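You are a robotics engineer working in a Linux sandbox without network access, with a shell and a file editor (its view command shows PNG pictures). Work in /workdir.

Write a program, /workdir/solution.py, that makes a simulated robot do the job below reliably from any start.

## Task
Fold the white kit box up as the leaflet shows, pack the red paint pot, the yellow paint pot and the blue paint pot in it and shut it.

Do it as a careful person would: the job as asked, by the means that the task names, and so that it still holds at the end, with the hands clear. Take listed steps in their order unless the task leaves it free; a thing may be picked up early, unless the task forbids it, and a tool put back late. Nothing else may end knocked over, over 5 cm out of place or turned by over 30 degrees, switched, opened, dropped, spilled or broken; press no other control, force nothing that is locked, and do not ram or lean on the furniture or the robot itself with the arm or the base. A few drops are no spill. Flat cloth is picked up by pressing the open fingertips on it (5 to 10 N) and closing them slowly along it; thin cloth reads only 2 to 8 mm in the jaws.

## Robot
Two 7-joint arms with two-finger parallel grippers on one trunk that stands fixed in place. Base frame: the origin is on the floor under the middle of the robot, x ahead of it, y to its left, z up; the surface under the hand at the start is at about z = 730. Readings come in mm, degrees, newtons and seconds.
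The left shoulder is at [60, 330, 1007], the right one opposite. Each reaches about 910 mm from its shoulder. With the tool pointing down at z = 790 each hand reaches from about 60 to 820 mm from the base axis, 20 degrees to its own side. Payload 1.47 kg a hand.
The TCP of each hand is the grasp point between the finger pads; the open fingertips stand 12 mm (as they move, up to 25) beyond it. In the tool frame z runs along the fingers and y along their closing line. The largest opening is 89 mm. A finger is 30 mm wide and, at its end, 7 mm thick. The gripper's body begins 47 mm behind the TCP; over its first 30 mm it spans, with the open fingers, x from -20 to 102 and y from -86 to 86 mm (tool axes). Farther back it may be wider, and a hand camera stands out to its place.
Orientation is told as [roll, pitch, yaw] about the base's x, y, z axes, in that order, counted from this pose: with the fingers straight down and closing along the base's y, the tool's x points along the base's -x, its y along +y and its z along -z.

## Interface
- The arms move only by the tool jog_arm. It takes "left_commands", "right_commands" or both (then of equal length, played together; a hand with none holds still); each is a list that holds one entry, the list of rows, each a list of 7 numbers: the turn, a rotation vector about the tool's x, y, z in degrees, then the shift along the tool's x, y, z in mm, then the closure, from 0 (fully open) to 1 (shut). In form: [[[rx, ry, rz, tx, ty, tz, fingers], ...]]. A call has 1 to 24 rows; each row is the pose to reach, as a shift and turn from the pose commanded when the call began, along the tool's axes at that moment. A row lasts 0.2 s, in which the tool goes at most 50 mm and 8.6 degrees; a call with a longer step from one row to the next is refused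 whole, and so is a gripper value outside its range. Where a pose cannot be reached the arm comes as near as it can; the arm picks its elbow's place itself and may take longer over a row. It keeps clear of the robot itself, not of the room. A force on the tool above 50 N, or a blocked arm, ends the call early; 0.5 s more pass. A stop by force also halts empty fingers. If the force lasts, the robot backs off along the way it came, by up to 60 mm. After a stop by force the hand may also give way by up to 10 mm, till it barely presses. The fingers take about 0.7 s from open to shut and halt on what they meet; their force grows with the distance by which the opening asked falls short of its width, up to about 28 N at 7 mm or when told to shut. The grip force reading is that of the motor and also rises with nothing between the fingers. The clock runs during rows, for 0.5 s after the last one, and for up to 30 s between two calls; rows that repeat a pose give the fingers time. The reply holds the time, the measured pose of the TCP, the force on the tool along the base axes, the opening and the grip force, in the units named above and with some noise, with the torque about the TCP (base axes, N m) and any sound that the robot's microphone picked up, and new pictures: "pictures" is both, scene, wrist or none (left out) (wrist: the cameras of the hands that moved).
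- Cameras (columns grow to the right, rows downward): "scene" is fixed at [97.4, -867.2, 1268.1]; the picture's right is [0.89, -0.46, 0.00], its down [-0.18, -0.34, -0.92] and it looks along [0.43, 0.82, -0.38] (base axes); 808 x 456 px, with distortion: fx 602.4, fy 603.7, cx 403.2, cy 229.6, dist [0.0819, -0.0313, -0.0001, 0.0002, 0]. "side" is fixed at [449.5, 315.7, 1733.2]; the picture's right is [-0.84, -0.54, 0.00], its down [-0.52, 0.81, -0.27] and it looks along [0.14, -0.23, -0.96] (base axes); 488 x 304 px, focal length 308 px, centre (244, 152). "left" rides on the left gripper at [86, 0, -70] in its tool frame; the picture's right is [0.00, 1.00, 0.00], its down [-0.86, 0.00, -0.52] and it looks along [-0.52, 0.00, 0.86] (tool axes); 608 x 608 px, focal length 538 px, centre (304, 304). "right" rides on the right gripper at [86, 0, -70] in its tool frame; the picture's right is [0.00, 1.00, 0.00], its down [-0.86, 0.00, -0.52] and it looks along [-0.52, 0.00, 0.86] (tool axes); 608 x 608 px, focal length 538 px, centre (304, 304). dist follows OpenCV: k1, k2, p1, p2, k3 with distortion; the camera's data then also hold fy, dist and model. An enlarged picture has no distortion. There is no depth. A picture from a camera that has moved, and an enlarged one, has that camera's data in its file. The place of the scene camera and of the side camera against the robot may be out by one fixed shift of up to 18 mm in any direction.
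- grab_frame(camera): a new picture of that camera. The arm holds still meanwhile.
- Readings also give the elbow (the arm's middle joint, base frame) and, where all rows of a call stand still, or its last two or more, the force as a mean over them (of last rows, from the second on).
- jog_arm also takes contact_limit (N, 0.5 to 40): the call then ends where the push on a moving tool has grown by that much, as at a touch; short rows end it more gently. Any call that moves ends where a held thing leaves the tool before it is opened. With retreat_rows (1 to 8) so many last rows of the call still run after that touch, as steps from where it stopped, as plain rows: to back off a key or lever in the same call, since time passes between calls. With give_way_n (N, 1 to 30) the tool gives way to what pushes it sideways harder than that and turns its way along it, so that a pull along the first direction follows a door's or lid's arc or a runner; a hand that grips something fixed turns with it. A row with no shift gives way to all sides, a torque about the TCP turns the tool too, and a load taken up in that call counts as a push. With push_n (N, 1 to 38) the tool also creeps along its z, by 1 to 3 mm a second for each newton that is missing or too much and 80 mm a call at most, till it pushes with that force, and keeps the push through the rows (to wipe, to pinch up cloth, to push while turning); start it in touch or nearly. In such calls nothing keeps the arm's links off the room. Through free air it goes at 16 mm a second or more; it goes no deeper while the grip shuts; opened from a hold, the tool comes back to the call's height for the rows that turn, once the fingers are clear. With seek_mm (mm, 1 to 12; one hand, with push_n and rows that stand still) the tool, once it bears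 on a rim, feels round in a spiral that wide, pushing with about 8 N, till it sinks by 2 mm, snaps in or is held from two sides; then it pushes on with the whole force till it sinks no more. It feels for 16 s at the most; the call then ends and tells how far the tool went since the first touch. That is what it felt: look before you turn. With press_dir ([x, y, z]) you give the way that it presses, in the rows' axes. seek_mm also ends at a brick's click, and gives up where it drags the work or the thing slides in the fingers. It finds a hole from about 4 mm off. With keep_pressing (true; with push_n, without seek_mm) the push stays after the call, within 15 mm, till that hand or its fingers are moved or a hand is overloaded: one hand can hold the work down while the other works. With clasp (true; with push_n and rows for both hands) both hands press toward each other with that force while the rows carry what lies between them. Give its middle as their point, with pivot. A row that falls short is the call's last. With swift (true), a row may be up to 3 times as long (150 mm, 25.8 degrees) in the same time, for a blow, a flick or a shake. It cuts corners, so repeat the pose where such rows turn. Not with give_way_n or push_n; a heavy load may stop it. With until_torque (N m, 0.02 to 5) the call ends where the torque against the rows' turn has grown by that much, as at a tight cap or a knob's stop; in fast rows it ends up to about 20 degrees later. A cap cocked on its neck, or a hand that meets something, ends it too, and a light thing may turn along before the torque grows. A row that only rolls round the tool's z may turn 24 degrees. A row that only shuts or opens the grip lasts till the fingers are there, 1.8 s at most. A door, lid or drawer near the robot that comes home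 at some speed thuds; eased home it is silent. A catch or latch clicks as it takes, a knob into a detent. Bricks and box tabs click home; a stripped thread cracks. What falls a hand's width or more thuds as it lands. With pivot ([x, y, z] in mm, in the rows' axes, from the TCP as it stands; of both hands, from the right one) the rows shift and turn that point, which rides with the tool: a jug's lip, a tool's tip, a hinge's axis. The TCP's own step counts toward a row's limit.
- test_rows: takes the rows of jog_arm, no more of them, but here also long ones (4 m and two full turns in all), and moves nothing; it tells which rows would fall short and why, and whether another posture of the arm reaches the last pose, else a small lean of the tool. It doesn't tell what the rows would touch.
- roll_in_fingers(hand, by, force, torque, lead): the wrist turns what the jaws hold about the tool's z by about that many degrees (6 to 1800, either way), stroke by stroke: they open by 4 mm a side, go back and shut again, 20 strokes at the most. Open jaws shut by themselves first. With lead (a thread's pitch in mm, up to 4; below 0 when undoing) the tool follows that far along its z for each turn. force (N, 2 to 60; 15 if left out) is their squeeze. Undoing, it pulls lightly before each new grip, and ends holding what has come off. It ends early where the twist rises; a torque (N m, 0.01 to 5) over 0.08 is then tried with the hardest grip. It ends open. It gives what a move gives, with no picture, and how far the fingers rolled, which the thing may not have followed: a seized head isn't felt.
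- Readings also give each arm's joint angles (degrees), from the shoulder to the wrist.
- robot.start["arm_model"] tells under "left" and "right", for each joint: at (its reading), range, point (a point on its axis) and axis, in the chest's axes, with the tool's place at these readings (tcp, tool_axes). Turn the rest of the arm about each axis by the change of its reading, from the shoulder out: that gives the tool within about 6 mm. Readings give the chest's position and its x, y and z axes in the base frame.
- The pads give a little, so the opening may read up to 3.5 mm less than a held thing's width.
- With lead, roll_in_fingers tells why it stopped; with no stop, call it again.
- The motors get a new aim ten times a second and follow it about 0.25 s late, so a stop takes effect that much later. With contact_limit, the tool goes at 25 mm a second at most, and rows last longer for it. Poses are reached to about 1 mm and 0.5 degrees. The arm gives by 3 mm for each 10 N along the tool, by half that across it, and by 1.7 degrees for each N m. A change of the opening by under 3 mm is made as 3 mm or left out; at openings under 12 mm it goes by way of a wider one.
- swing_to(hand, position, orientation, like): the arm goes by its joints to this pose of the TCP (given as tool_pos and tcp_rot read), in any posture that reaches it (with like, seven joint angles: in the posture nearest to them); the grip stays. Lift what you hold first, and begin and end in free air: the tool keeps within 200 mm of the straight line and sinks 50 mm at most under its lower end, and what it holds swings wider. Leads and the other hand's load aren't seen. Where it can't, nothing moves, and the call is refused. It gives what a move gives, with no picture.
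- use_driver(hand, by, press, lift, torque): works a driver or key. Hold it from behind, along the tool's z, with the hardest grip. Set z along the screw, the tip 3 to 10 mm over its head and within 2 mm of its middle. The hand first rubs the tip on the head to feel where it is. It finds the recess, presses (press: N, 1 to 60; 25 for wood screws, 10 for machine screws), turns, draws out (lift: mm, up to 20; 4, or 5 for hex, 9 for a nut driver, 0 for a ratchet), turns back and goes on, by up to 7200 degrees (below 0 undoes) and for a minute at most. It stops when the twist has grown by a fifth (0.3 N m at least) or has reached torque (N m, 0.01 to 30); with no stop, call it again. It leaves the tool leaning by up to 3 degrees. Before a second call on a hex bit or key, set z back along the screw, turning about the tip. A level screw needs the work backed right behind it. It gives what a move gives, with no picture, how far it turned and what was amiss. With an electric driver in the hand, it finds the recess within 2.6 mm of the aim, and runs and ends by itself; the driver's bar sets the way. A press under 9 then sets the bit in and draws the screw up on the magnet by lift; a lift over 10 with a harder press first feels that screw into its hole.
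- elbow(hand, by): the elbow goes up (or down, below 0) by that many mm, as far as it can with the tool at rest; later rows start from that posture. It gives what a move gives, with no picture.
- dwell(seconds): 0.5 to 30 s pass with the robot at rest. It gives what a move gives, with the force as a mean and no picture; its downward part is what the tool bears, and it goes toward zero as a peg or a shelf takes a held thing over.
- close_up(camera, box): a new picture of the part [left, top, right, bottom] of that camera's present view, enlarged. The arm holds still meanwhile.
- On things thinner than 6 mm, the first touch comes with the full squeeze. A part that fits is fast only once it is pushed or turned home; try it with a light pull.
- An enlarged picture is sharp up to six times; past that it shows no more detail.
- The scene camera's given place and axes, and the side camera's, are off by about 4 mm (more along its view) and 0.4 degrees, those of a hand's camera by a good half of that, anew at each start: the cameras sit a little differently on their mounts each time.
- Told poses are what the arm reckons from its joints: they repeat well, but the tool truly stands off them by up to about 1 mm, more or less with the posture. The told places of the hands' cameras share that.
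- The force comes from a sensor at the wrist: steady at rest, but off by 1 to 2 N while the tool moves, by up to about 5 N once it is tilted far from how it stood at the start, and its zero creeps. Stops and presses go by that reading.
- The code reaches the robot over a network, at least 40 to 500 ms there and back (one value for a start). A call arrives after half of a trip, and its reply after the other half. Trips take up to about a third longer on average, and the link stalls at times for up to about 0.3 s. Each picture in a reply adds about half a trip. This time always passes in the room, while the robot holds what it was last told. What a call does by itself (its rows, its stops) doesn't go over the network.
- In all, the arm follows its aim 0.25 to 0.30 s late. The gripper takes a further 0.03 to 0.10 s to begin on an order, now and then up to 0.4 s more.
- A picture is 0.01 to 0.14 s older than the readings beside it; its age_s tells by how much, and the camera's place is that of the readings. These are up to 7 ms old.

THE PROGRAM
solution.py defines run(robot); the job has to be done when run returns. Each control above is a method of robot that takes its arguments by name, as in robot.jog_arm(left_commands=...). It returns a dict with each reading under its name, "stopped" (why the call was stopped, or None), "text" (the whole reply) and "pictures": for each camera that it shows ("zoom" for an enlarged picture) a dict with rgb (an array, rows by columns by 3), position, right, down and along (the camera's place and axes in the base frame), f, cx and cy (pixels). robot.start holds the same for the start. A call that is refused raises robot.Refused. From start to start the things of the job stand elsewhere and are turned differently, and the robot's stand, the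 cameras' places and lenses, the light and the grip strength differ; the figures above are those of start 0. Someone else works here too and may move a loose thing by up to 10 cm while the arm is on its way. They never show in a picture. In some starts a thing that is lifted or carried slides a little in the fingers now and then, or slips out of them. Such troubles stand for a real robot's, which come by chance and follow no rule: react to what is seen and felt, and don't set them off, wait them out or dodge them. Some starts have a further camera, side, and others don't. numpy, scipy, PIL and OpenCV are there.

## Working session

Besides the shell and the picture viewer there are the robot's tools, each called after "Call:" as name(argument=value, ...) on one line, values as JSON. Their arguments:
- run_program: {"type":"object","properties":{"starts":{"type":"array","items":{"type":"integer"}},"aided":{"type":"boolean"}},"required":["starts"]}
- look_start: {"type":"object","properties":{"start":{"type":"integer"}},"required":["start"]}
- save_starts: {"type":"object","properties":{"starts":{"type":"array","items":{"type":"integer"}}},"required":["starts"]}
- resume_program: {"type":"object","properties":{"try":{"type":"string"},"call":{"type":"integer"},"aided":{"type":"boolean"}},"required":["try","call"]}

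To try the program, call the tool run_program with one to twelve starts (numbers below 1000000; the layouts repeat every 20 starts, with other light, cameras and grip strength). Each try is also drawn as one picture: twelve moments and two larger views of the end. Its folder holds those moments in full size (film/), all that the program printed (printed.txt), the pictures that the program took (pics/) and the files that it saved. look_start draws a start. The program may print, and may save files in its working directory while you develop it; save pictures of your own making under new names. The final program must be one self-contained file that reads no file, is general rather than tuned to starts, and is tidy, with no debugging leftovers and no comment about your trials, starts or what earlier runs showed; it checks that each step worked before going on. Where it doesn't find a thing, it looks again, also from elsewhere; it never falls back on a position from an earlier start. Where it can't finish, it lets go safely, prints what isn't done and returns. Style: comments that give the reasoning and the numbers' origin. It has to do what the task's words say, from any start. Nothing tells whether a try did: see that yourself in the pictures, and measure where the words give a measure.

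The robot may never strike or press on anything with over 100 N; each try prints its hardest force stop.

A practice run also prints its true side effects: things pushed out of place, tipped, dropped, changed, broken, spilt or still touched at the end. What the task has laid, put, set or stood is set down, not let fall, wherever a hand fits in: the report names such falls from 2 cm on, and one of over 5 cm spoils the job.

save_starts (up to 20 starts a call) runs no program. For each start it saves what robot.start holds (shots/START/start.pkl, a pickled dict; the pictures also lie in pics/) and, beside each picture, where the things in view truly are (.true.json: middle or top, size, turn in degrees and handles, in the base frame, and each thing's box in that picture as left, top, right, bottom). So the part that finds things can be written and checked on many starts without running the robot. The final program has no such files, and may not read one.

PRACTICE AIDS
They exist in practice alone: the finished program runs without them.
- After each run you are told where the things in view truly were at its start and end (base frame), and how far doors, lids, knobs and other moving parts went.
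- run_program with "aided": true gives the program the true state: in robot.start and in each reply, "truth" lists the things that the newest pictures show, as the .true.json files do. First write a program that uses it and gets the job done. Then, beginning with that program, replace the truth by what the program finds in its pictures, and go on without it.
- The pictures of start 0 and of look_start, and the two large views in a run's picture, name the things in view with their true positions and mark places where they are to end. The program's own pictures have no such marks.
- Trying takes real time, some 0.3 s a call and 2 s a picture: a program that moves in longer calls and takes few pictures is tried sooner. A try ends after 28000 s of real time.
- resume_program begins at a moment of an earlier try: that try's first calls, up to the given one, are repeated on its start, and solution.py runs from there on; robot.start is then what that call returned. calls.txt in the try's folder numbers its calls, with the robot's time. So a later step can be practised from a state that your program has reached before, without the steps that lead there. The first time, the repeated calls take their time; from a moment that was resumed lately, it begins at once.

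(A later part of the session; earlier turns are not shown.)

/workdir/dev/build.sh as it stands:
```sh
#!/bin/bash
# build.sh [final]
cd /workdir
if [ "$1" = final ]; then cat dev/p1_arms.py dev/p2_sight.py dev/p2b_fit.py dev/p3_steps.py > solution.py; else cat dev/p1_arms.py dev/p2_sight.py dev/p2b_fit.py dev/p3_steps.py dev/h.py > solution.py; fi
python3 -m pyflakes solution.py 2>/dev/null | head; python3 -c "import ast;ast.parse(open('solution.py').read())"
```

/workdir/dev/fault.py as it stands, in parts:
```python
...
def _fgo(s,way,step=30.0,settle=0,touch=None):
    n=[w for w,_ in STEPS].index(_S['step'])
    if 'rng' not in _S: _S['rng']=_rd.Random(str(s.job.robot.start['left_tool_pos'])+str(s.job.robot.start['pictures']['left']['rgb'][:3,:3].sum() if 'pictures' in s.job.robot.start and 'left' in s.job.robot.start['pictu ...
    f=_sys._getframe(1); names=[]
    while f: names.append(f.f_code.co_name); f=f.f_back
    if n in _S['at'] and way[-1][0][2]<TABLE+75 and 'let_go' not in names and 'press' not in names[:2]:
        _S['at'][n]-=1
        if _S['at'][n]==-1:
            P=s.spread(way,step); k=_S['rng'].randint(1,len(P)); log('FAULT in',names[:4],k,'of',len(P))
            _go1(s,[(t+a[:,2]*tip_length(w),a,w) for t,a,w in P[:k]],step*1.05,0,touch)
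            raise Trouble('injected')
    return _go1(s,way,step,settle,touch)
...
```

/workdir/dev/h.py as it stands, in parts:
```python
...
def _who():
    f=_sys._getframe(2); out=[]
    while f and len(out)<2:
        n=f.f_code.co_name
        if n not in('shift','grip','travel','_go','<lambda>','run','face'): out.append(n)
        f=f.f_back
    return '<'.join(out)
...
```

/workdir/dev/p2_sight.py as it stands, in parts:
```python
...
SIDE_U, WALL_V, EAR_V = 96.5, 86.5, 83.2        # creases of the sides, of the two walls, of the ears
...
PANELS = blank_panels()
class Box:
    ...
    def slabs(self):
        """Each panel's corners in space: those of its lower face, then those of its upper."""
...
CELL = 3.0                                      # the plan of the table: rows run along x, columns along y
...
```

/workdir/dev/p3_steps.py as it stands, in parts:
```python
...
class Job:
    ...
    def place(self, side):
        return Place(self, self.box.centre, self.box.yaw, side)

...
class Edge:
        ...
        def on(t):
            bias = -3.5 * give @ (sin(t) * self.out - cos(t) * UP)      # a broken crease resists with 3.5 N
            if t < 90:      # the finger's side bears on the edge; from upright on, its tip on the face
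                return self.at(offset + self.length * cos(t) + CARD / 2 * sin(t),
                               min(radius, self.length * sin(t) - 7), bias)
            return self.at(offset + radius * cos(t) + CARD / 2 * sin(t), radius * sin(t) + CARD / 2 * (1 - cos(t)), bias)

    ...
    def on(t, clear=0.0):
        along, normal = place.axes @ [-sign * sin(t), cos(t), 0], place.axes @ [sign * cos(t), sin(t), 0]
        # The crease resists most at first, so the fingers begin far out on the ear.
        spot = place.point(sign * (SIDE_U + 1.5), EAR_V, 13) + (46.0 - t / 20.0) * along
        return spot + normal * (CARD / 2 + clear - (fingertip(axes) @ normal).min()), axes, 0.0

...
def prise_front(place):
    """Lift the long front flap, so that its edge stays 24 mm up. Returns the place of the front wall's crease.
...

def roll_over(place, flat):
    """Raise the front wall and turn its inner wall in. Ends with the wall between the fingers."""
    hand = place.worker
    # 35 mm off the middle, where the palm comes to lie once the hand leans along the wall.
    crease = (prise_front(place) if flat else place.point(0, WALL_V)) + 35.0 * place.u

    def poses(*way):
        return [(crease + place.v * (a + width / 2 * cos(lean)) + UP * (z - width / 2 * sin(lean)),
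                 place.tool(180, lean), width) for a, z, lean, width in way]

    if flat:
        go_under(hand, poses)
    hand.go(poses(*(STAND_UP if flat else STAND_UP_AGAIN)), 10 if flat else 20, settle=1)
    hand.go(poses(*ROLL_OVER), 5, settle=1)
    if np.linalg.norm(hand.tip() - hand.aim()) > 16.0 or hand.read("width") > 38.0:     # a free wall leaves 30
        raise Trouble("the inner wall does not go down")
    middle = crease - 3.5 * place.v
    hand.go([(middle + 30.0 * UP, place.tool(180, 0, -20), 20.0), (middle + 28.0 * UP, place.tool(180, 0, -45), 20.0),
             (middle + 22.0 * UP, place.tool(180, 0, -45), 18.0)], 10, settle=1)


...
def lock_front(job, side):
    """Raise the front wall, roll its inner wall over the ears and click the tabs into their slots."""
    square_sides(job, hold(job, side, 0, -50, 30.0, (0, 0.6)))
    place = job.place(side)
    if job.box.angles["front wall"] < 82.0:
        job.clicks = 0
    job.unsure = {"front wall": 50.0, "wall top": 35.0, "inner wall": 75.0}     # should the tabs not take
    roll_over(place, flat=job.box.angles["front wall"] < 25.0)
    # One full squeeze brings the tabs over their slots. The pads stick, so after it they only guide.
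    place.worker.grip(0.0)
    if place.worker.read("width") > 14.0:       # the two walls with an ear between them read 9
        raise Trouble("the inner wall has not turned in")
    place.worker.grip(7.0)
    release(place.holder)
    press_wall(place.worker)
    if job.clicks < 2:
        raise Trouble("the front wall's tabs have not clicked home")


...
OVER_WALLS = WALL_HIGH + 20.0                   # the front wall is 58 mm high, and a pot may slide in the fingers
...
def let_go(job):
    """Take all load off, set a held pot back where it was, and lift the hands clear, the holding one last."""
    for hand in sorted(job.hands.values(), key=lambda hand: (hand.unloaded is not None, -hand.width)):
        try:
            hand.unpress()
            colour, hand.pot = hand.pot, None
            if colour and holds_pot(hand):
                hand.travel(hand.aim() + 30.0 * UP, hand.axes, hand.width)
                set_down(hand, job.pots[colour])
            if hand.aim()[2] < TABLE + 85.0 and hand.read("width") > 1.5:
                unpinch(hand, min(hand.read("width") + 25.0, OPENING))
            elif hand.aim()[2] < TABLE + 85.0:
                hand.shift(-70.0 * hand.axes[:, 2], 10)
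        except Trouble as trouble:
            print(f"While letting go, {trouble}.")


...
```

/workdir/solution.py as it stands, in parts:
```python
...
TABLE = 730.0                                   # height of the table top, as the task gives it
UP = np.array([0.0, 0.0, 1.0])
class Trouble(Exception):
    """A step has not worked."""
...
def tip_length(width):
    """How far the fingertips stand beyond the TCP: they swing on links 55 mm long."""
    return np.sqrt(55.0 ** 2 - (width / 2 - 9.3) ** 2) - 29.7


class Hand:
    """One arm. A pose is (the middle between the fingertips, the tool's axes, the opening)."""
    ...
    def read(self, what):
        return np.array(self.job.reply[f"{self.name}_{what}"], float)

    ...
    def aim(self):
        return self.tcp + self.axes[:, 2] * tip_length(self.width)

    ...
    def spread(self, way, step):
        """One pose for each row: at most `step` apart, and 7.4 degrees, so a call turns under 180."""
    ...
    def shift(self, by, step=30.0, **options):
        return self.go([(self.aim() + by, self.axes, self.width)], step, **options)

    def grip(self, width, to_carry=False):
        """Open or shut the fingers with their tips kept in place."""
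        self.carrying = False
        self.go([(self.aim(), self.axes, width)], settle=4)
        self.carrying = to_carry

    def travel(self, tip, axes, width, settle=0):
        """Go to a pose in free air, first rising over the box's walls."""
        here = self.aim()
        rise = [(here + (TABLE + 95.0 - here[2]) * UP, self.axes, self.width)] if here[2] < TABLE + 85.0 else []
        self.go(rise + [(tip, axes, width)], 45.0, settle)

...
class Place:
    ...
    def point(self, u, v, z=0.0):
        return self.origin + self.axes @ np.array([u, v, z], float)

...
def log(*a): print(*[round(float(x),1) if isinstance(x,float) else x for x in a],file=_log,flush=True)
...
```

Call:
run_program(starts=[20,23,27,30,36,39], aided=true)

```text
start 20: the program ran to its end; ended at 1370 s after 645 calls; force stops 0; side effects: none; picture: runs/052_start20/film.png
truly, at the start (base frame, mm): white kit box middle [642.0, 188.0, 731.0], turned -15.0 degrees; red paint pot middle [558.0, -57.0, 744.0], turned -14.0 degrees; white kit box inside top [643.0, 190.0, 733.0], turned -15.0 degrees; yellow paint pot middle [561.0, -178.0, 744.0], turned 109.0 degrees; blue paint pot middle [672.0, -159.0, 744.0], turned -153.0 degrees; white kit box left side middle [523.0, 221.0, 731.0], turned to 0.0 degrees (shut 90.0, open 0.0); white kit box left front ear middle [494.0, 112.0, 731.0], turned to -0.0 degrees (shut 90.0, open 0.0); white kit box left back ear middle [553.0, 329.0, 731.0], turned to 0.0 degrees (shut 90.0, open 0.0); white kit box front wall middle [612.0, 79.0, 731.0], turned to -0.0 degrees (shut 90.0, open 0.0); white kit box wall top middle [604.0, 50.0, 731.0], turned to -0.0 degrees (shut 90.0, open 0.0); white kit box back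 wall middle [672.0, 297.0, 731.0], turned to -0.0 degrees (shut 90.0, open 0.0); white kit box inner wall middle [597.0, 22.0, 731.0], turned to -0.0 degrees (shut 90.0, open 0.0); white kit box right side middle [761.0, 156.0, 731.0], turned to 0.0 degrees (shut 90.0, open 0.0); white kit box left lid wing middle [593.0, 435.0, 731.0], turned to 0.0 degrees (shut 90.0, open 0.0); white kit box right front ear middle [731.0, 47.0, 731.0], turned to -0.0 degrees (shut 90.0, open 0.0); white kit box lid middle [701.0, 402.0, 731.0], turned to 0.0 degrees (shut 90.0, open 0.0)
truly, at the end (base frame, mm): white kit box middle [564.0, 29.0, 731.0], turned 1.0 degrees; red paint pot middle [611.0, 59.0, 747.0], turned -36.0 degrees; white kit box inside top [564.0, 30.0, 733.0], turned 1.0 degrees; yellow paint pot middle [517.0, 57.0, 747.0], turned 105.0 degrees; blue paint pot middle [564.0, 6.0, 747.0], turned -156.0 degrees; white kit box left front ear middle [498.0, -56.0, 758.0], turned to 89.6 degrees (shut 90.0, open 0.0); white kit box wall top middle [565.0, -55.0, 785.0], turned to 87.5 degrees (shut 90.0, open 0.0); white kit box front wall middle [565.0, -58.0, 758.0], turned to 89.5 degrees (shut 90.0, open 0.0); white kit box inner wall middle [565.0, -51.0, 759.0], turned to 91.7 degrees (shut 90.0, open 0.0); white kit box lid flap middle [565.0, -47.0, 756.0], turned to 85.2 degrees (shut 90.0, open 0.0); white kit box left side middle [468.0, 28.0, 758.0], turned to 89.7 degrees (shut 90.0, open 0.0); white kit box left lid wing middle [474.0, 32.0, 761.0], turned to 96.3 degrees (shut 90.0, open 0.0); white kit box lid middle [564.0, 36.0, 781.0], turned to 94.5 degrees (shut 90.0, open 0.0); white kit box right front ear middle [632.0, -54.0, 758.0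], turned to 89.6 degrees (shut 90.0, open 0.0); white kit box left back ear middle [496.0, 111.0, 758.0], turned to 89.5 degrees (shut 90.0, open 0.0); white kit box right lid wing middle [654.0, 34.0, 761.0], turned to 96.3 degrees (shut 90.0, open 0.0)
truly, parts that move: white kit box left side turns from 90 (shut) to 0 (open) degrees: 0 at the start, 0 to 144.2 on the way, 89.7 at the end; white kit box left front ear turns from 90 (shut) to 0 (open) degrees: -0 at the start, -22.1 to 161.2 on the way, 89.6 at the end; white kit box left back ear turns from 90 (shut) to 0 (open) degrees: 0 at the start, -22.1 to 162 on the way, 89.5 at the end; white kit box front wall turns from 90 (shut) to 0 (open) degrees: -0 at the start, -0.1 to 90.8 on the way, 89.5 at the end; white kit box wall top turns from 90 (shut) to 0 (open) degrees: -0 at the start, -2.4 to 87.8 on the way, 87.5 at the end; white kit box back wall turns from 90 (shut) to 0 (open) degrees: -0 at the start, -1.6 to 90.5 on the way, 87.8 at the end; white kit box inner wall turns from 90 (shut) to 0 (open) degrees: -0 at the start, -0 to 122.7 on the way, 91.7 at the end; white kit box right side turns from 90 (shut) to 0 (open) degrees: 0 at the start, 0 to 141.6 on the way, 89.7 at the end
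solution.py:364: RuntimeWarning: overflow encountered in multiply
  return CELL * cv2.distanceTransform(free.astype(np.uint8), cv2.DIST_L2, 5)
Could not clear the way: injected.
Could not fold up the near side: injected.
Could not fold up the far side: injected.
Could not fold in the back ears: injected.
Could not fold in the front ears: injected.
Could not fold and lock the front wall: injected.
Could not fold up the lid's flap: injected.
Could not fold up the far wing: injected.
Could not fold up the near wing: injected.
Could not pack the red pot: injected.
Could not shut the lid: injected.

start 23: the program ran to its end; ended at 1066 s after 445 calls; force stops 0; side effects: kit box inner is still touched; picture: runs/052_start23/film.png
truly, at the start (base frame, mm): white kit box middle [551.0, 110.0, 731.0], turned 28.0 degrees; red paint pot middle [528.0, -161.0, 744.0], turned -12.0 degrees; white kit box inside top [551.0, 112.0, 733.0], turned 28.0 degrees; yellow paint pot middle [638.0, -298.0, 744.0], turned -53.0 degrees; blue paint pot middle [556.0, -246.0, 744.0], turned 149.0 degrees; white kit box back wall middle [499.0, 211.0, 731.0], turned to -0.0 degrees (shut 90.0, open 0.0); white kit box right side middle [661.0, 167.0, 731.0], turned to 0.0 degrees (shut 90.0, open 0.0); white kit box right back ear middle [608.0, 267.0, 731.0], turned to 0.0 degrees (shut 90.0, open 0.0); white kit box front wall middle [604.0, 10.0, 731.0], turned to -0.0 degrees (shut 90.0, open 0.0); white kit box left side middle [442.0, 53.0, 731.0], turned to 0.0 degrees (shut 90.0, open 0.0); white kit box left back ear middle [390.0, 153.0, 731.0], turned to 0.0 degrees (shut 90.0, open 0.0); white kit box right front ear middle [713.0, 67.0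, 731.0], turned to -0.0 degrees (shut 90.0, open 0.0); white kit box wall top middle [618.0, -17.0, 731.0], turned to -0.0 degrees (shut 90.0, open 0.0); white kit box lid middle [449.0, 306.0, 731.0], turned to 0.0 degrees (shut 90.0, open 0.0); white kit box left front ear middle [494.0, -46.0, 731.0], turned to -0.0 degrees (shut 90.0, open 0.0); white kit box inner wall middle [631.0, -43.0, 731.0], turned to -0.0 degrees (shut 90.0, open 0.0)
truly, at the end (base frame, mm): white kit box middle [505.0, -125.0, 731.0], turned -9.0 degrees; red paint pot middle [527.0, -168.0, 747.0], turned -20.0 degrees; white kit box inside top [505.0, -124.0, 733.0], turned -9.0 degrees; yellow paint pot middle [638.0, -298.0, 744.0], turned -53.0 degrees; blue paint pot middle [556.0, -246.0, 744.0], turned 149.0 degrees; white kit box wall top middle [492.0, -208.0, 785.0], turned to 79.6 degrees (shut 90.0, open 0.0); white kit box inner wall middle [492.0, -204.0, 760.0], turned to 99.5 degrees (shut 90.0, open 0.0); white kit box front wall middle [491.0, -211.0, 758.0], turned to 89.6 degrees (shut 90.0, open 0.0); white kit box right front ear middle [559.0, -218.0, 759.0], turned to 89.6 degrees (shut 90.0, open 0.0); white kit box right side middle [600.0, -140.0, 758.0], turned to 88.7 degrees (shut 90.0, open 0.0); white kit box left front ear middle [425.0, -198.0, 759.0], turned to 89.6 degrees (shut 90.0, open 0.0); white kit box right back ear middle [585.0, -52.0, 759.0], turned to 86.2 degrees (shut 90.0, open 0.0); white kit box left side middle [409.0, -111.0, 758.0], turned to 88.7 degrees (shut 90.0, open 0.0); white kit box left back ear middle [450.0, -31.0, 759.0], turned to 86.1 degrees (shut 90.0, open 0.0); white kit box back wall middle [522.0, -13.0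, 732.0], turned to -0.0 degrees (shut 90.0, open 0.0); white kit box lid middle [538.0, 93.0, 731.0], turned to 0.0 degrees (shut 90.0, open 0.0)
truly, parts that move: white kit box back wall turns from 90 (shut) to 0 (open) degrees: -0 at the start, -1.3 to 0.3 on the way, -0 at the end; white kit box right side turns from 90 (shut) to 0 (open) degrees: 0 at the start, 0 to 138.5 on the way, 88.7 at the end; white kit box right back ear turns from 90 (shut) to 0 (open) degrees: 0 at the start, -7.9 to 162.5 on the way, 86.2 at the end; white kit box front wall turns from 90 (shut) to 0 (open) degrees: -0 at the start, -0.1 to 90.6 on the way, 89.6 at the end; white kit box left side turns from 90 (shut) to 0 (open) degrees: 0 at the start, 0 to 140.2 on the way, 88.7 at the end; white kit box left back ear turns from 90 (shut) to 0 (open) degrees: 0 at the start, -11.5 to 161.9 on the way, 86.1 at the end; white kit box right front ear turns from 90 (shut) to 0 (open) degrees: -0 at the start, -7.9 to 161.9 on the way, 89.6 at the end; white kit box wall top turns from 90 (shut) to 0 (open) degrees: -0 at the start, -0 to 85.1 on the way, 79.6 at the end
Could not fold up the near side: injected.
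Could not fold up the far side: injected.
Could not fold in the back ears: injected.
Could not fold in the front ears: injected.
Could not fold and lock the front wall: injected.
Could not fold up the lid's flap: injected.
Could not fold up the far wing: injected.
Could not fold up the near wing: injected.
Could not pack the red pot: injected.
Could not pack the red pot: the fingers have met something over the red pot.
Could not pack the red pot: the fingers have met something over the red pot.

start 27: the program ran to its end; ended at 1265 s after 582 calls; force stops 0; side effects: none; picture: runs/052_start27/film.png
truly, at the start (base frame, mm): white kit box middle [541.0, 184.0, 731.0], turned -3.0 degrees; red paint pot middle [442.0, -100.0, 744.0], turned 179.0 degrees; white kit box inside top [541.0, 185.0, 733.0], turned -3.0 degrees; yellow paint pot middle [665.0, -84.0, 744.0], turned 104.0 degrees; blue paint pot middle [746.0, -156.0, 744.0], turned 115.0 degrees; white kit box left side middle [418.0, 190.0, 731.0], turned to 0.0 degrees (shut 90.0, open 0.0); white kit box left front ear middle [413.0, 78.0, 731.0], turned to -0.0 degrees (shut 90.0, open 0.0); white kit box left back ear middle [424.0, 302.0, 731.0], turned to 0.0 degrees (shut 90.0, open 0.0); white kit box front wall middle [535.0, 70.0, 731.0], turned to -0.0 degrees (shut 90.0, open 0.0); white kit box wall top middle [534.0, 41.0, 731.0], turned to -0.0 degrees (shut 90.0, open 0.0); white kit box back wall middle [547.0, 297.0, 731.0], turned to -0.0 degrees (shut 90.0, open 0.0); white kit box inner wall middle [532.0, 11.0, 731.0], turned to -0.0 degrees (shut 90.0, open 0.0); white kit box right side middle [664.0, 177.0, 731.0], turned to 0.0 degrees (shut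 90.0, open 0.0); white kit box left lid wing middle [440.0, 414.0, 731.0], turned to 0.0 degrees (shut 90.0, open 0.0); white kit box right front ear middle [658.0, 65.0, 731.0], turned to -0.0 degrees (shut 90.0, open 0.0); white kit box lid middle [553.0, 405.0, 731.0], turned to 0.0 degrees (shut 90.0, open 0.0)
truly, at the end (base frame, mm): white kit box middle [461.0, 33.0, 731.0], turned 2.0 degrees; red paint pot middle [508.0, 66.0, 747.0], turned 172.0 degrees; white kit box inside top [461.0, 35.0, 733.0], turned 2.0 degrees; yellow paint pot middle [414.0, 61.0, 747.0], turned 96.0 degrees; blue paint pot middle [463.0, 10.0, 747.0], turned 116.0 degrees; white kit box left front ear middle [396.0, -52.0, 758.0], turned to 89.6 degrees (shut 90.0, open 0.0); white kit box wall top middle [463.0, -50.0, 785.0], turned to 87.6 degrees (shut 90.0, open 0.0); white kit box front wall middle [464.0, -53.0, 758.0], turned to 89.5 degrees (shut 90.0, open 0.0); white kit box inner wall middle [463.0, -46.0, 759.0], turned to 91.6 degrees (shut 90.0, open 0.0); white kit box lid flap middle [463.0, -42.0, 756.0], turned to 85.2 degrees (shut 90.0, open 0.0); white kit box left side middle [364.0, 31.0, 758.0], turned to 89.7 degrees (shut 90.0, open 0.0); white kit box left lid wing middle [371.0, 35.0, 761.0], turned to 95.2 degrees (shut 90.0, open 0.0); white kit box lid middle [461.0, 40.0, 781.0], turned to 94.6 degrees (shut 90.0, open 0.0); white kit box right front ear middle [531.0, -48.0, 758.0], turned to 89.6 degrees (shut 90.0, open 0.0); white kit box left back ear middle [392.0, 115.0, 758.0], turned to 89.5 degrees (shut 90.0, open 0.0); white kit box right lid wing middle [551.0, 40.0, 761.0], turned to 95.4 degrees (shut 90.0, open 0.0)
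truly, parts that move: white kit box left side turns from 90 (shut) to 0 (open) degrees: 0 at the start, 0 to 144.2 on the way, 89.7 at the end; white kit box left front ear turns from 90 (shut) to 0 (open) degrees: -0 at the start, -22.1 to 164.3 on the way, 89.6 at the end; white kit box left back ear turns from 90 (shut) to 0 (open) degrees: 0 at the start, -22 to 166.1 on the way, 89.5 at the end; white kit box front wall turns from 90 (shut) to 0 (open) degrees: -0 at the start, -0.1 to 90.9 on the way, 89.5 at the end; white kit box wall top turns from 90 (shut) to 0 (open) degrees: -0 at the start, -0 to 88.6 on the way, 87.6 at the end; white kit box back wall turns from 90 (shut) to 0 (open) degrees: -0 at the start, -1.4 to 90.5 on the way, 87.8 at the end; white kit box inner wall turns from 90 (shut) to 0 (open) degrees: -0 at the start, -0 to 123.4 on the way, 91.6 at the end; white kit box right side turns from 90 (shut) to 0 (open) degrees: 0 at the start, 0 to 142 on the way, 89.7 at the end
solution.py:364: RuntimeWarning: overflow encountered in multiply
  return CELL * cv2.distanceTransform(free.astype(np.uint8), cv2.DIST_L2, 5)
Could not clear the way: injected.
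Could not fold up the near side: injected.
Could not fold up the far side: injected.
Could not fold in the back ears: injected.
Could not fold in the front ears: injected.
Could not fold and lock the front wall: injected.
Could not fold up the lid's flap: injected.
Could not fold up the far wing: injected.
Could not fold up the near wing: injected.
Could not pack the red pot: injected.
Could not shut the lid: injected.

start 30: the program ran to its end; ended at 946 s after 435 calls; force stops 0; side effects: kit box roll is still touched; picture: runs/052_start30/film.png
truly, at the start (base frame, mm): white kit box middle [460.0, 92.0, 731.0], turned 27.0 degrees; red paint pot middle [492.0, -261.0, 744.0], turned -37.0 degrees; white kit box inside top [460.0, 93.0, 733.0], turned 27.0 degrees; yellow paint pot middle [347.0, -288.0, 744.0], turned 33.0 degrees; blue paint pot middle [625.0, -153.0, 744.0], turned 13.0 degrees; white kit box front wall middle [511.0, -9.0, 731.0], turned to -0.0 degrees (shut 90.0, open 0.0); white kit box left front ear middle [401.0, -64.0, 731.0], turned to -0.0 degrees (shut 90.0, open 0.0); white kit box left side middle [350.0, 37.0, 731.0], turned to 0.0 degrees (shut 90.0, open 0.0); white kit box wall top middle [525.0, -36.0, 731.0], turned to -0.0 degrees (shut 90.0, open 0.0); white kit box back wall middle [410.0, 193.0, 731.0], turned to -0.0 degrees (shut 90.0, open 0.0); white kit box right side middle [571.0, 147.0, 731.0], turned to 0.0 degrees (shut 90.0, open 0.0); white kit box inner wall middle [538.0, -62.0, 731.0], turned to -0.0 degrees (shut 90.0, open 0.0); white kit box right front ear middle [621.0, 46.0, 731.0], turned to -0.0 degrees (shut 90.0, open 0.0); white kit box left back ear middle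 [300.0, 137.0, 731.0], turned to 0.0 degrees (shut 90.0, open 0.0); white kit box right back ear middle [520.0, 248.0, 731.0], turned to 0.0 degrees (shut 90.0, open 0.0); white kit box lid middle [361.0, 290.0, 731.0], turned to -0.0 degrees (shut 90.0, open 0.0)
truly, at the end (base frame, mm): white kit box middle [451.0, -215.0, 731.0], turned -15.0 degrees; red paint pot middle [491.0, -267.0, 747.0], turned -33.0 degrees; white kit box inside top [452.0, -214.0, 733.0], turned -15.0 degrees; yellow paint pot middle [344.0, -302.0, 744.0], turned 30.0 degrees; blue paint pot middle [625.0, -153.0, 744.0], turned 13.0 degrees; white kit box right front ear middle [495.0, -313.0, 759.0], turned to 89.6 degrees (shut 90.0, open 0.0); white kit box wall top middle [430.0, -296.0, 785.0], turned to 83.8 degrees (shut 90.0, open 0.0); white kit box right side middle [545.0, -240.0, 758.0], turned to 88.9 degrees (shut 90.0, open 0.0); white kit box inner wall middle [431.0, -292.0, 759.0], turned to 95.4 degrees (shut 90.0, open 0.0); white kit box front wall middle [429.0, -299.0, 758.0], turned to 89.5 degrees (shut 90.0, open 0.0); white kit box right back ear middle [539.0, -149.0, 759.0], turned to 83.8 degrees (shut 90.0, open 0.0); white kit box left front ear middle [364.0, -278.0, 759.0], turned to 89.6 degrees (shut 90.0, open 0.0); white kit box left side middle [357.0, -190.0, 758.0], turned to 88.9 degrees (shut 90.0, open 0.0); white kit box back wall middle [481.0, -106.0, 731.0], turned to 0.0 degrees (shut 90.0, open 0.0); white kit box left back ear middle [408.0, -115.0, 759.0], turned to 85.8 degrees (shut 90.0, open 0.0); white kit box right lid wing middle [596.0, -21.0, 752.0], turned to 96.9 degrees (shut 90.0, open 0.0)
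truly, parts that move: white kit box front wall turns from 90 (shut) to 0 (open) degrees: -0 at the start, -0.1 to 90.5 on the way, 89.5 at the end; white kit box left front ear turns from 90 (shut) to 0 (open) degrees: -0 at the start, -14.9 to 164.4 on the way, 89.6 at the end; white kit box left side turns from 90 (shut) to 0 (open) degrees: 0 at the start, 0 to 141.7 on the way, 88.9 at the end; white kit box wall top turns from 90 (shut) to 0 (open) degrees: -0 at the start, -0 to 87.3 on the way, 83.8 at the end; white kit box back wall turns from 90 (shut) to 0 (open) degrees: -0 at the start, -1.4 to 0.3 on the way, 0 at the end; white kit box right side turns from 90 (shut) to 0 (open) degrees: 0 at the start, 0 to 141.6 on the way, 88.9 at the end; white kit box inner wall turns from 90 (shut) to 0 (open) degrees: -0 at the start, -0 to 122.7 on the way, 95.4 at the end; white kit box right front ear turns from 90 (shut) to 0 (open) degrees: -0 at the start, -14.5 to 162.9 on the way, 89.6 at the end
Could not fold up the near side: injected.
Could not fold up the far side: injected.
Could not fold in the back ears: injected.
Could not fold in the front ears: injected.
Could not fold and lock the front wall: injected.
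Could not fold up the lid's flap: injected.
Could not fold up the far wing: injected.
Could not fold up the near wing: injected.
Could not pack the red pot: injected.
Could not pack the red pot: the fingers have met something over the red pot.
Could not pack the red pot: the fingers have met something over the red pot.

start 36: the program ran to its end; ended at 1294 s after 611 calls; force stops 0; side effects: none; picture: runs/052_start36/film.png
truly, at the start (base frame, mm): white kit box middle [511.0, 281.0, 731.0], turned 168.0 degrees; red paint pot middle [507.0, -151.0, 744.0], turned 13.0 degrees; white kit box inside top [510.0, 279.0, 733.0], turned 168.0 degrees; yellow paint pot middle [613.0, -135.0, 744.0], turned -135.0 degrees; blue paint pot middle [705.0, -179.0, 744.0], turned -50.0 degrees; white kit box lid flap middle [444.0, -37.0, 731.0], turned to 0.0 degrees (shut 90.0, open 0.0); white kit box right back ear middle [367.0, 196.0, 731.0], turned to 0.0 degrees (shut 90.0, open 0.0); white kit box right side middle [390.0, 306.0, 731.0], turned to 0.0 degrees (shut 90.0, open 0.0); white kit box back wall middle [487.0, 170.0, 731.0], turned to -0.0 degrees (shut 90.0, open 0.0); white kit box lid middle [465.0, 64.0, 731.0], turned to -0.0 degrees (shut 90.0, open 0.0); white kit box left lid wing middle [575.0, 38.0, 731.0], turned to 0.0 degrees (shut 90.0, open 0.0); white kit box right lid wing middle [354.0, 84.0, 731.0], turned to 0.0 degrees (shut 90.0, open 0.0); white kit box right front ear middle [414.0, 416.0, 731.0], turned to -0.0 degrees (shut 90.0, open 0.0); white kit box front wall middle [534.0, 391.0, 731.0], turned to -0.0 degrees (shut 90.0, open 0.0); white kit box left back ear middle [608.0, 145.0, 731.0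], turned to 0.0 degrees (shut 90.0, open 0.0); white kit box left side middle [631.0, 255.0, 731.0], turned to 0.0 degrees (shut 90.0, open 0.0)
truly, at the end (base frame, mm): white kit box middle [461.0, 186.0, 731.0], turned -180.0 degrees; red paint pot middle [508.0, 157.0, 747.0], turned 6.0 degrees; white kit box inside top [461.0, 184.0, 733.0], turned -180.0 degrees; yellow paint pot middle [414.0, 155.0, 747.0], turned -142.0 degrees; blue paint pot middle [461.0, 207.0, 747.0], turned -50.0 degrees; white kit box right front ear middle [393.0, 268.0, 758.0], turned to 89.6 degrees (shut 90.0, open 0.0); white kit box wall top middle [461.0, 269.0, 785.0], turned to 86.5 degrees (shut 90.0, open 0.0); white kit box front wall middle [461.0, 272.0, 758.0], turned to 89.5 degrees (shut 90.0, open 0.0); white kit box inner wall middle [461.0, 265.0, 759.0], turned to 92.8 degrees (shut 90.0, open 0.0); white kit box lid flap middle [461.0, 261.0, 756.0], turned to 85.1 degrees (shut 90.0, open 0.0); white kit box right side middle [365.0, 185.0, 758.0], turned to 89.7 degrees (shut 90.0, open 0.0); white kit box right lid wing middle [372.0, 180.0, 761.0], turned to 96.2 degrees (shut 90.0, open 0.0); white kit box lid middle [461.0, 178.0, 781.0], turned to 94.5 degrees (shut 90.0, open 0.0); white kit box left front ear middle [528.0, 269.0, 758.0], turned to 89.6 degrees (shut 90.0, open 0.0); white kit box right back ear middle [395.0, 102.0, 758.0], turned to 89.5 degrees (shut 90.0, open 0.0); white kit box left lid wing middle [551.0, 182.0, 761.0], turned to 95.5 degrees (shut 90.0, open 0.0)
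truly, parts that move: white kit box lid flap turns from 90 (shut) to 0 (open) degrees: 0 at the start, 0 to 102.5 on the way, 85.1 at the end; white kit box right back ear turns from 90 (shut) to 0 (open) degrees: 0 at the start, -21.8 to 162.6 on the way, 89.5 at the end; white kit box right side turns from 90 (shut) to 0 (open) degrees: 0 at the start, 0 to 144.1 on the way, 89.7 at the end; white kit box back wall turns from 90 (shut) to 0 (open) degrees: -0 at the start, -0.6 to 90.5 on the way, 87.8 at the end; white kit box lid turns from 90 (shut) to 0 (open) degrees: -0 at the start, -0.8 to 94.6 on the way, 94.5 at the end; white kit box left lid wing turns from 90 (shut) to 0 (open) degrees: 0 at the start, 0 to 166.5 on the way, 95.5 at the end; white kit box right lid wing turns from 90 (shut) to 0 (open) degrees: 0 at the start, 0 to 168.1 on the way, 96.2 at the end; white kit box right front ear turns from 90 (shut) to 0 (open) degrees: -0 at the start, -21.8 to 162.8 on the way, 89.6 at the end
solution.py:364: RuntimeWarning: overflow encountered in multiply
  return CELL * cv2.distanceTransform(free.astype(np.uint8), cv2.DIST_L2, 5)
Could not clear the way: injected.
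Could not fold up the near side: injected.
Could not fold up the far side: injected.
Could not fold in the back ears: injected.
Could not fold in the front ears: injected.
Could not fold and lock the front wall: injected.
Could not fold up the lid's flap: injected.
Could not fold up the far wing: injected.
Could not fold up the near wing: injected.
Could not pack the red pot: injected.
Could not shut the lid: injected.

start 39: the program ran to its end; ended at 1246 s after 565 calls; force stops 0; side effects: none; picture: runs/052_start39/film.png
truly, at the start (base frame, mm): white kit box middle [550.0, 205.0, 731.0], turned -8.0 degrees; red paint pot middle [594.0, -119.0, 744.0], turned -5.0 degrees; white kit box inside top [550.0, 207.0, 733.0], turned -8.0 degrees; yellow paint pot middle [692.0, -222.0, 744.0], turned -132.0 degrees; blue paint pot middle [710.0, -22.0, 744.0], turned 99.0 degrees; white kit box back wall middle [566.0, 317.0, 731.0], turned to -0.0 degrees (shut 90.0, open 0.0); white kit box right side middle [672.0, 188.0, 731.0], turned to 0.0 degrees (shut 90.0, open 0.0); white kit box right back ear middle [688.0, 299.0, 731.0], turned to 0.0 degrees (shut 90.0, open 0.0); white kit box front wall middle [534.0, 93.0, 731.0], turned to -0.0 degrees (shut 90.0, open 0.0); white kit box left side middle [428.0, 223.0, 731.0], turned to 0.0 degrees (shut 90.0, open 0.0); white kit box right front ear middle [656.0, 76.0, 731.0], turned to -0.0 degrees (shut 90.0, open 0.0); white kit box left back ear middle [444.0, 334.0, 731.0], turned to 0.0 degrees (shut 90.0, open 0.0); white kit box wall top middle [530.0, 63.0, 731.0], turned to -0.0 degrees (shut 90.0, open 0.0); white kit box lid middle [581.0, 424.0, 731.0], turned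 to 0.0 degrees (shut 90.0, open 0.0); white kit box inner wall middle [525.0, 34.0, 731.0], turned to -0.0 degrees (shut 90.0, open 0.0); white kit box left front ear middle [412.0, 111.0, 731.0], turned to -0.0 degrees (shut 90.0, open 0.0)
truly, at the end (base frame, mm): white kit box middle [515.0, 36.0, 731.0], turned 1.0 degrees; red paint pot middle [560.0, 65.0, 747.0], turned -16.0 degrees; white kit box inside top [515.0, 37.0, 733.0], turned 1.0 degrees; yellow paint pot middle [468.0, 64.0, 747.0], turned -129.0 degrees; blue paint pot middle [514.0, 13.0, 747.0], turned 91.0 degrees; white kit box left front ear middle [449.0, -49.0, 758.0], turned to 89.6 degrees (shut 90.0, open 0.0); white kit box wall top middle [516.0, -48.0, 785.0], turned to 88.0 degrees (shut 90.0, open 0.0); white kit box front wall middle [516.0, -51.0, 758.0], turned to 89.5 degrees (shut 90.0, open 0.0); white kit box inner wall middle [516.0, -44.0, 759.0], turned to 91.2 degrees (shut 90.0, open 0.0); white kit box lid flap middle [516.0, -39.0, 756.0], turned to 85.2 degrees (shut 90.0, open 0.0); white kit box left side middle [418.0, 35.0, 758.0], turned to 89.7 degrees (shut 90.0, open 0.0); white kit box left lid wing middle [425.0, 39.0, 760.0], turned to 95.0 degrees (shut 90.0, open 0.0); white kit box lid middle [515.0, 43.0, 781.0], turned to 94.6 degrees (shut 90.0, open 0.0); white kit box right front ear middle [583.0, -47.0, 758.0], turned to 89.6 degrees (shut 90.0, open 0.0); white kit box left back ear middle [446.0, 118.0, 758.0], turned to 89.5 degrees (shut 90.0, open 0.0); white kit box right lid wing middle [605.0, 41.0, 761.0], turned to 95.5 degrees (shut 90.0, open 0.0)
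truly, parts that move: white kit box back wall turns from 90 (shut) to 0 (open) degrees: -0 at the start, -1.5 to 90.5 on the way, 87.8 at the end; white kit box right side turns from 90 (shut) to 0 (open) degrees: 0 at the start, 0 to 140.4 on the way, 89.7 at the end; white kit box right back ear turns from 90 (shut) to 0 (open) degrees: 0 at the start, -11.8 to 164.3 on the way, 89.5 at the end; white kit box front wall turns from 90 (shut) to 0 (open) degrees: -0 at the start, -0.1 to 90.5 on the way, 89.5 at the end; white kit box left side turns from 90 (shut) to 0 (open) degrees: 0 at the start, 0 to 143.8 on the way, 89.7 at the end; white kit box right front ear turns from 90 (shut) to 0 (open) degrees: -0 at the start, -11.8 to 160.3 on the way, 89.6 at the end; white kit box left back ear turns from 90 (shut) to 0 (open) degrees: 0 at the start, -21.1 to 161.8 on the way, 89.5 at the end; white kit box wall top turns from 90 (shut) to 0 (open) degrees: -0 at the start, -0 to 88.3 on the way, 88 at the end
solution.py:364: RuntimeWarning: overflow encountered in multiply
  return CELL * cv2.distanceTransform(free.astype(np.uint8), cv2.DIST_L2, 5)
Could not clear the way: injected.
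Could not fold up the near side: injected.
Could not fold up the far side: injected.
Could not fold in the back ears: injected.
Could not fold in the front ears: injected.
Could not fold and lock the front wall: injected.
Could not fold up the lid's flap: injected.
Could not fold up the far wing: injected.
Could not fold up the near wing: injected.
Could not pack the red pot: injected.
Could not shut the lid: injected.
```

```bash
cd /workdir; for d in runs/052_*; do echo $d; grep -E "FAULT in|NOTE stop|MISFIT|NONE|FAILED|CLOSE" $d/log.txt | sed "s/FAULT in//; s/[]['\",]//g; s/<lambda>//; s/ f$//" | cut -c1-90 | tr '\n' ';'; echo; done
```

```text
runs/052_start20
 set_down move_pot clear_way f 1 of 1; prise fold_flap  f 5 of 7; load prise fold_flap placed 3 of 3; sweep_ear fold_ears placed f 4 of 4; sweep_ear fold_ears placed f 11 of 19; go_under roll_over lock_front fold_front 2 of 21; lower feel_floor fold_flap placed 3 of 5;LOOK 379 (568.031.00.0) NS=89 FS=89 NBE=86 FBE=88 NFE=90 FFE=90 FW=91 WT=84 IW=96 err -0. ; prise fold_flap placed f 3 of 5; prise fold_flap placed f 3 of 7; pick_pot pack  f 2 of 3; shift press_wall raise_lid shut_lid 1 of 2;
runs/052_start23
 hold fold_flap  f 2 of 3; load prise fold_flap placed 3 of 3; sweep_ear fold_ears placed f 3 of 4; sweep_ear fold_ears placed f 11 of 19; shift press_wall lock_front fold_front 1 of 1; grip pinch pinch_front slide 1 of 1; hold fold_flap placed f 3 of 3; lower load prise fold_flap 2 of 5; set_down pack  f 1 of 1;FAILED pack the red pot;
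runs/052_start27
 set_down move_pot clear_way f 2 of 2; prise fold_flap  f 6 of 7; grip unpinch slide placed 1 of 1; sweep_ear fold_ears placed f 3 of 4;LOOK 158 (463.0186.0-0.0) NS=85 FS=84 NBE=-9 FBE=-4 NFE=-9 FFE=-4 err -0.5 -0.2 0.3 NS:84 ; unpress release fold_ears placed 1 of 7; press_wall lock_front fold_front placed 1 of 7; lower load prise fold_flap 4 of 5;LOOK 315 (466.032.00.0) NS=89 FS=89 NBE=88 FBE=85 NFE=90 FFE=90 FW=90 WT=86 IW=94 LF=11 er; shift load prise fold_flap 1 of 1; lower load prise fold_flap 4 of 5; pick_pot pack  f 2 of 2;  NOTE stopped in row 3 (left hand): the held thing left the tool; the commanded pose is n; shift shut_lid placed f 2 of 2;
runs/052_start30
 lower feel_floor fold_flap  2 of 5; load prise fold_flap placed 1 of 3; sweep_ear fold_ears placed f 15 of 19; sweep_ear fold_ears placed f 1 of 4; square_sides lock_front fold_front placed 2 of 4; unpress release fold_flap placed 2 of 9; hold fold_flap placed f 1 of 3; lower feel_floor fold_flap placed 5 of 5; set_down pack  f 3 of 3;FAILED pack the red pot;
runs/052_start36
 shift move_pot clear_way f 1 of 2; lower load prise fold_flap 3 of 5; load prise fold_flap placed 3 of 3; sweep_ear fold_ears placed f 1 of 4; hold fold_ears placed f 3 of 3; shift load prise_front roll_over 1 of 2;  NOTE stopped in row 4 (left hand): the held thing left the tool; the commanded pose is n; hold fold_flap placed f 3 of 3; lower load prise fold_flap 1 of 5; lower load prise fold_flap 4 of 5; grip pick_pot pack  1 of 1; shut_lid placed f run 2 of 6;
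runs/052_start39
 move_pot clear_way f run 1 of 2; feel_floor fold_flap  f 4 of 4; feel_floor fold_flap placed f 2 of 4; unpress release fold_ears placed 8 of 9; unpress release fold_ears placed 2 of 8; square_sides lock_front fold_front placed 2 of 2; grip pinch pinch_front slide 1 of 1; lower load prise fold_flap 1 of 1; hold fold_flap placed f 1 of 3; grip set_down pack  1 of 1; shut_lid placed f run 1 of 5;LOOK 545 (515.034.01.0) NS=89 FS=89 NBE=86 FBE=87 NFE=90 FFE=90 FW=90 WT=88 IW=91 BW=55 LI;
```

```bash
cd /workdir/dev; python3 - <<'E'
s=open('p2_sight.py').read()
s=s.replace("return CELL * cv2.distanceTransform(free.astype(np.uint8), cv2.DIST_L2, 5)","return CELL * np.minimum(cv2.distanceTransform(free.astype(np.uint8), cv2.DIST_L2, 5), max(free.shape))")
open('p2_sight.py','w').write(s)
s=open('p3_steps.py').read()
s=s.replace("                hand.travel(hand.aim() + 30.0 * UP, hand.axes, hand.width)\n","                hand.shift((TABLE + OVER_WALLS + 15.0 - hand.aim()[2]) * UP)\n")
s=s.replace('''def roll_over(place, flat):
    """Raise the front wall and turn its inner wall in. Ends with the wall between the fingers."""
    hand = place.worker
    # 35 mm off the middle, where the palm comes to lie once the hand leans along the wall.
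    crease = (prise_front(place) if flat else place.point(0, WALL_V)) + 35.0 * place.u
''','''def roll_over(place, box):
    """Raise the front wall and turn its inner wall in. Ends with the wall between the fingers."""
    hand, flat = place.worker, box.angles["front wall"] < 25.0
    edge_up = box.slabs()[list(PANELS).index("inner wall")][..., 2].max() > TABLE + 18.0
    # 35 mm off the middle, where the palm comes to lie once the hand leans along the wall.
    crease = (place.point(0, WALL_V) if edge_up else prise_front(place)) + 35.0 * place.u
''')
s=s.replace('roll_over(place, flat=job.box.angles["front wall"] < 25.0)','roll_over(place, job.box)')
open('p3_steps.py','w').write(s)
E
cat > fault2.py <<'E'
_go1=Hand.go; _S['seen']={}
def _fgo(s,way,step=30.0,settle=0,touch=None):
    f=_sys._getframe(1)
    while f.f_code.co_name in('shift','grip','travel'): f=f.f_back
    if SPEC and f.f_code.co_name==SPEC[0][0] and SPEC[0][1] in _SRC[f.f_lineno-1]:
        _,_,share=SPEC.pop(0); P=s.spread(way,step); k=max(1,round(share*len(P))); log('FAULT in',f.f_code.co_name,k,'of',len(P))
        _go1(s,[(t+a[:,2]*tip_length(w),a,w) for t,a,w in P[:k]],step*1.05,0,touch)
        raise Trouble('injected')
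    return _go1(s,way,step,settle,touch)
_SRC=open('/workdir/solution.py').read().split('\n')
Hand.go=_fgo
E
cat > opts.py <<'E'
USE_TRUTH=False; RESUME=('049_start57',8); LAST=8; TRIES=7
SPEC=[('prise_front','on(*point)',0.4),('prise_front','on(60, 6)',0.1),('roll_over','STAND_UP if',0.3),('roll_over','ROLL_OVER',0.5),('lock_front','grip(7.0)',1)]
INJECT=open('/workdir/dev/fault2.py').read()
E
cd ..; dev/build.sh; grep "STEP 8" runs/049_start57/log.txt
```

```text
STEP 8 fold and lock the front wall call 155 t 343.4
```

Call:
resume_program(try="049_start57", call=155, aided=true)

```text
start 57: the program ran to its end; ended at 591 s after 110 calls; force stops 0; side effects: none; picture: runs/053_start57/film.png
truly, at the start (base frame, mm): white kit box middle [600.0, 121.0, 731.0], turned 22.0 degrees; red paint pot middle [633.0, -173.0, 744.0], turned 177.0 degrees; white kit box inside top [600.0, 123.0, 733.0], turned 22.0 degrees; yellow paint pot middle [536.0, -196.0, 744.0], turned -168.0 degrees; blue paint pot middle [714.0, -263.0, 744.0], turned -14.0 degrees; white kit box left back ear middle [444.0, 180.0, 731.0], turned to 0.0 degrees (shut 90.0, open 0.0); white kit box left side middle [486.0, 76.0, 731.0], turned to 0.0 degrees (shut 90.0, open 0.0); white kit box left lid wing middle [413.0, 289.0, 731.0], turned to 0.0 degrees (shut 90.0, open 0.0); white kit box back wall middle [558.0, 227.0, 731.0], turned to -0.0 degrees (shut 90.0, open 0.0); white kit box lid middle [518.0, 327.0, 731.0], turned to -0.0 degrees (shut 90.0, open 0.0); white kit box left front ear middle [528.0, -29.0, 731.0], turned to -0.0 degrees (shut 90.0, open 0.0); white kit box lid flap middle [480.0, 423.0, 731.0], turned to 0.0 degrees (shut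 90.0, open 0.0); white kit box right back ear middle [673.0, 272.0, 731.0], turned to 0.0 degrees (shut 90.0, open 0.0); white kit box front wall middle [642.0, 16.0, 731.0], turned to -0.0 degrees (shut 90.0, open 0.0); white kit box right lid wing middle [622.0, 372.0, 731.0], turned to 0.0 degrees (shut 90.0, open 0.0); white kit box right side middle [715.0, 167.0, 731.0], turned to 0.0 degrees (shut 90.0, open 0.0)
truly, at the end (base frame, mm): white kit box middle [559.0, 188.0, 731.0], turned 1.0 degrees; red paint pot middle [633.0, -173.0, 744.0], turned 177.0 degrees; white kit box inside top [559.0, 190.0, 733.0], turned 1.0 degrees; yellow paint pot middle [536.0, -196.0, 744.0], turned -168.0 degrees; blue paint pot middle [714.0, -263.0, 744.0], turned -14.0 degrees; white kit box right back ear middle [630.0, 274.0, 762.0], turned to 86.6 degrees (shut 90.0, open 0.0); white kit box left back ear middle [489.0, 273.0, 761.0], turned to 85.6 degrees (shut 90.0, open 0.0); white kit box back wall middle [558.0, 302.0, 731.0], turned to -0.0 degrees (shut 90.0, open 0.0); white kit box left side middle [460.0, 187.0, 758.0], turned to 84.8 degrees (shut 90.0, open 0.0); white kit box right side middle [660.0, 190.0, 758.0], turned to 80.7 degrees (shut 90.0, open 0.0); white kit box lid middle [556.0, 410.0, 731.0], turned to 0.0 degrees (shut 90.0, open 0.0); white kit box left front ear middle [491.0, 104.0, 761.0], turned to 89.0 degrees (shut 90.0, open 0.0); white kit box right front ear middle [632.0, 104.0, 762.0], turned to 85.1 degrees (shut 90.0, open 0.0); white kit box front wall middle [561.0, 84.0, 752.0], turned to 48.9 degrees (shut 90.0, open 0.0); white kit box inner wall middle [561.0, 62.0, 803.0], turned to 37.4 degrees (shut 90.0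, open 0.0); white kit box wall top middle [561.0, 65.0, 774.0], turned to 1.5 degrees (shut 90.0, open 0.0)
truly, parts that move: white kit box left back ear turns from 90 (shut) to 0 (open) degrees: 0 at the start, -21 to 161.1 on the way, 85.6 at the end; white kit box left side turns from 90 (shut) to 0 (open) degrees: 0 at the start, 0 to 143.8 on the way, 84.8 at the end; white kit box left lid wing turns from 90 (shut) to 0 (open) degrees: 0 at the start, 0 to 0 on the way, 0 at the end; white kit box back wall turns from 90 (shut) to 0 (open) degrees: -0 at the start, -0.3 to 0.4 on the way, -0 at the end; white kit box lid turns from 90 (shut) to 0 (open) degrees: -0 at the start, -0.4 to 0.2 on the way, 0 at the end; white kit box left front ear turns from 90 (shut) to 0 (open) degrees: -0 at the start, -21.1 to 167.1 on the way, 89 at the end; white kit box lid flap turns from 90 (shut) to 0 (open) degrees: 0 at the start, 0 to 0 on the way, 0 at the end; white kit box right back ear turns from 90 (shut) to 0 (open) degrees: 0 at the start, -9.8 to 163.9 on the way, 86.6 at the end
Could not fold and lock the front wall: injected.
Could not fold and lock the front wall: injected.
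Could not fold and lock the front wall: injected.
Could not fold and lock the front wall: injected.
Could not fold and lock the front wall: the inner wall does not go down.
Could not fold and lock the front wall: the box is not to be seen.
Could not fold and lock the front wall: the box is not to be seen.
```

```bash
cd /workdir; grep -E "FAULT|LOOK|TROUBLE|NOTE|DONE|FAILED|let_go|go_under" runs/053_*/log.txt | sed -E 's/NS=.*FFE=[0-9]+//; s/ q \[[^]]*\]//' | cut -c1-170
```

```text
LOOK 158 (565.0,188.0,0.5)  err [-0.   0.1] 0.0 
LOOK 163 (565.0,188.0,0.5)  err [0.  0.2] 0.1 
LOOK 173 (565.0,188.0,0.5)  err [-0.9 -0.1] -0.1 NS:85 FS:82 
FAULT in prise_front 4 of 11
TROUBLE injected
 183 r _fgo<let_go [  -9.  -197.    86.6] F [-0.3  0.5 -0.3] w 0.0 
 185 l _fgo<let_go [-0.3 85.3 79.2] F [ 0.1 -0.2 -0.1] w 0.0 
LOOK 188 (563.0,188.0,0.5)  err [-0.9 -0.1] -0.1 FW:5 WT:0 IW:0 
LOOK 192 (563.0,188.0,0.3)  err [-0.5  0.2] 0.1 
LOOK 193 (563.0,188.0,0.3)  err [-0.5  0.2] 0.1 
FAULT in prise_front 1 of 8
TROUBLE injected
 204 r _fgo<let_go [  -7.4 -183.7  115.1] F [-0.5  0.5 -0.3] w 0.0 
 206 l _fgo<let_go [-1.  85.8 78.4] F [ 0.3 -0.2 -0.1] w 0.0 
LOOK 209 (562.0,188.0,0.3)  err [-1.  -0.5] 0.2 FW:0 WT:32 IW:0 
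LOOK 213 (562.0,188.0,0.5)  WT=32 err [-0.9 -0.4] -0.0 
LOOK 214 (562.0,188.0,0.5)  WT=32 err [-0.8 -0.4] -0.0 
 215 r _fgo<go_under [  32.8 -212.1   11.9] F [ 0.4 -0.3 -0.2] w 0.0  0.1 0.7 27.1 88.9 84.9
 216 r _fgo<go_under [  32.3 -188.2    5.1] F [ 0.6 -0.5 -0.6] w 0.0  2.0 2.4 29.1 88.9 84.9
 217 r _fgo<go_under [  32.6 -174.6   31.2] F [ 0.1 -1.7 -1.3] w 0.0  11.1 5.9 38.3 88.9 84.9
FAULT in roll_over 5 of 17
TROUBLE injected
 219 r _fgo<let_go [  33.  -188.6  110.7] F [ 0.3 -0.2 -0.4] w 0.0 
 221 l _fgo<let_go [-0.5 84.1 78.9] F [ 0.3 -0.4 -0.1] w 0.0 
LOOK 224 (561.0,187.0,0.5)  FW=8 WT=32 err [-1.2 -0.3] -0.0 FW:8 WT:30 IW:0 
LOOK 229 (561.0,187.0,0.3)  FW=8 WT=30 err [-1.2 -0.2] 0.3 
LOOK 230 (561.0,187.0,0.3)  FW=8 WT=30 err [-1.2 -0.2] 0.3 
 231 r _fgo<go_under [  32.5 -211.8   12.1] F [ 0.4 -0.1 -0.3] w 0.0  7.5 0.9 27.5 88.8 84.9
 232 r _fgo<go_under [  32.1 -187.5    5. ] F [ 0.3 -0.4 -0.3] w 0.0  7.5 0.9 27.5 88.8 84.9
 233 r _fgo<go_under [  32.7 -174.1   31.6] F [ 0.3 -0.8 -0.5] w 0.0  16.0 3.3 32.0 88.8 84.9
FAULT in roll_over 8 of 17
TROUBLE injected
 240 l _fgo<let_go [-0.1 84.7 78.8] F [ 0.3 -0.5  0. ] w 0.0 
LOOK 243 (559.0,187.0,0.3)  FW=48 WT=2 IW=37 err [ 0.5 -0.7] 0.4 FW:41 WT:12 IW:39 MISFIT
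LOOK 247 (560.0,187.0,0.3)  FW=48 WT=2 IW=37 err [-0.4 -0.3] 0.4 
LOOK 248 (560.0,187.0,0.3)  FW=48 WT=2 IW=37 err [-0.5 -0.4] 0.4 
TROUBLE the inner wall does not go down
 255 l _fgo<let_go [-0.4 84.2 78.8] F [ 0.  -0.5  0. ] w 0.0 
LOOK 258 NONE TRUE (559.0,188.0,0.8)  FW=49 WT=2 IW=37
LOOK 260 NONE TRUE (559.0,188.0,0.8)  FW=49 WT=2 IW=37
TROUBLE the box is not to be seen
LOOK 263 NONE TRUE (559.0,188.0,0.8)  FW=49 WT=2 IW=37
LOOK 265 NONE TRUE (559.0,188.0,0.8)  FW=49 WT=2 IW=37
TROUBLE the box is not to be seen
FAILED fold and lock the front wall
```

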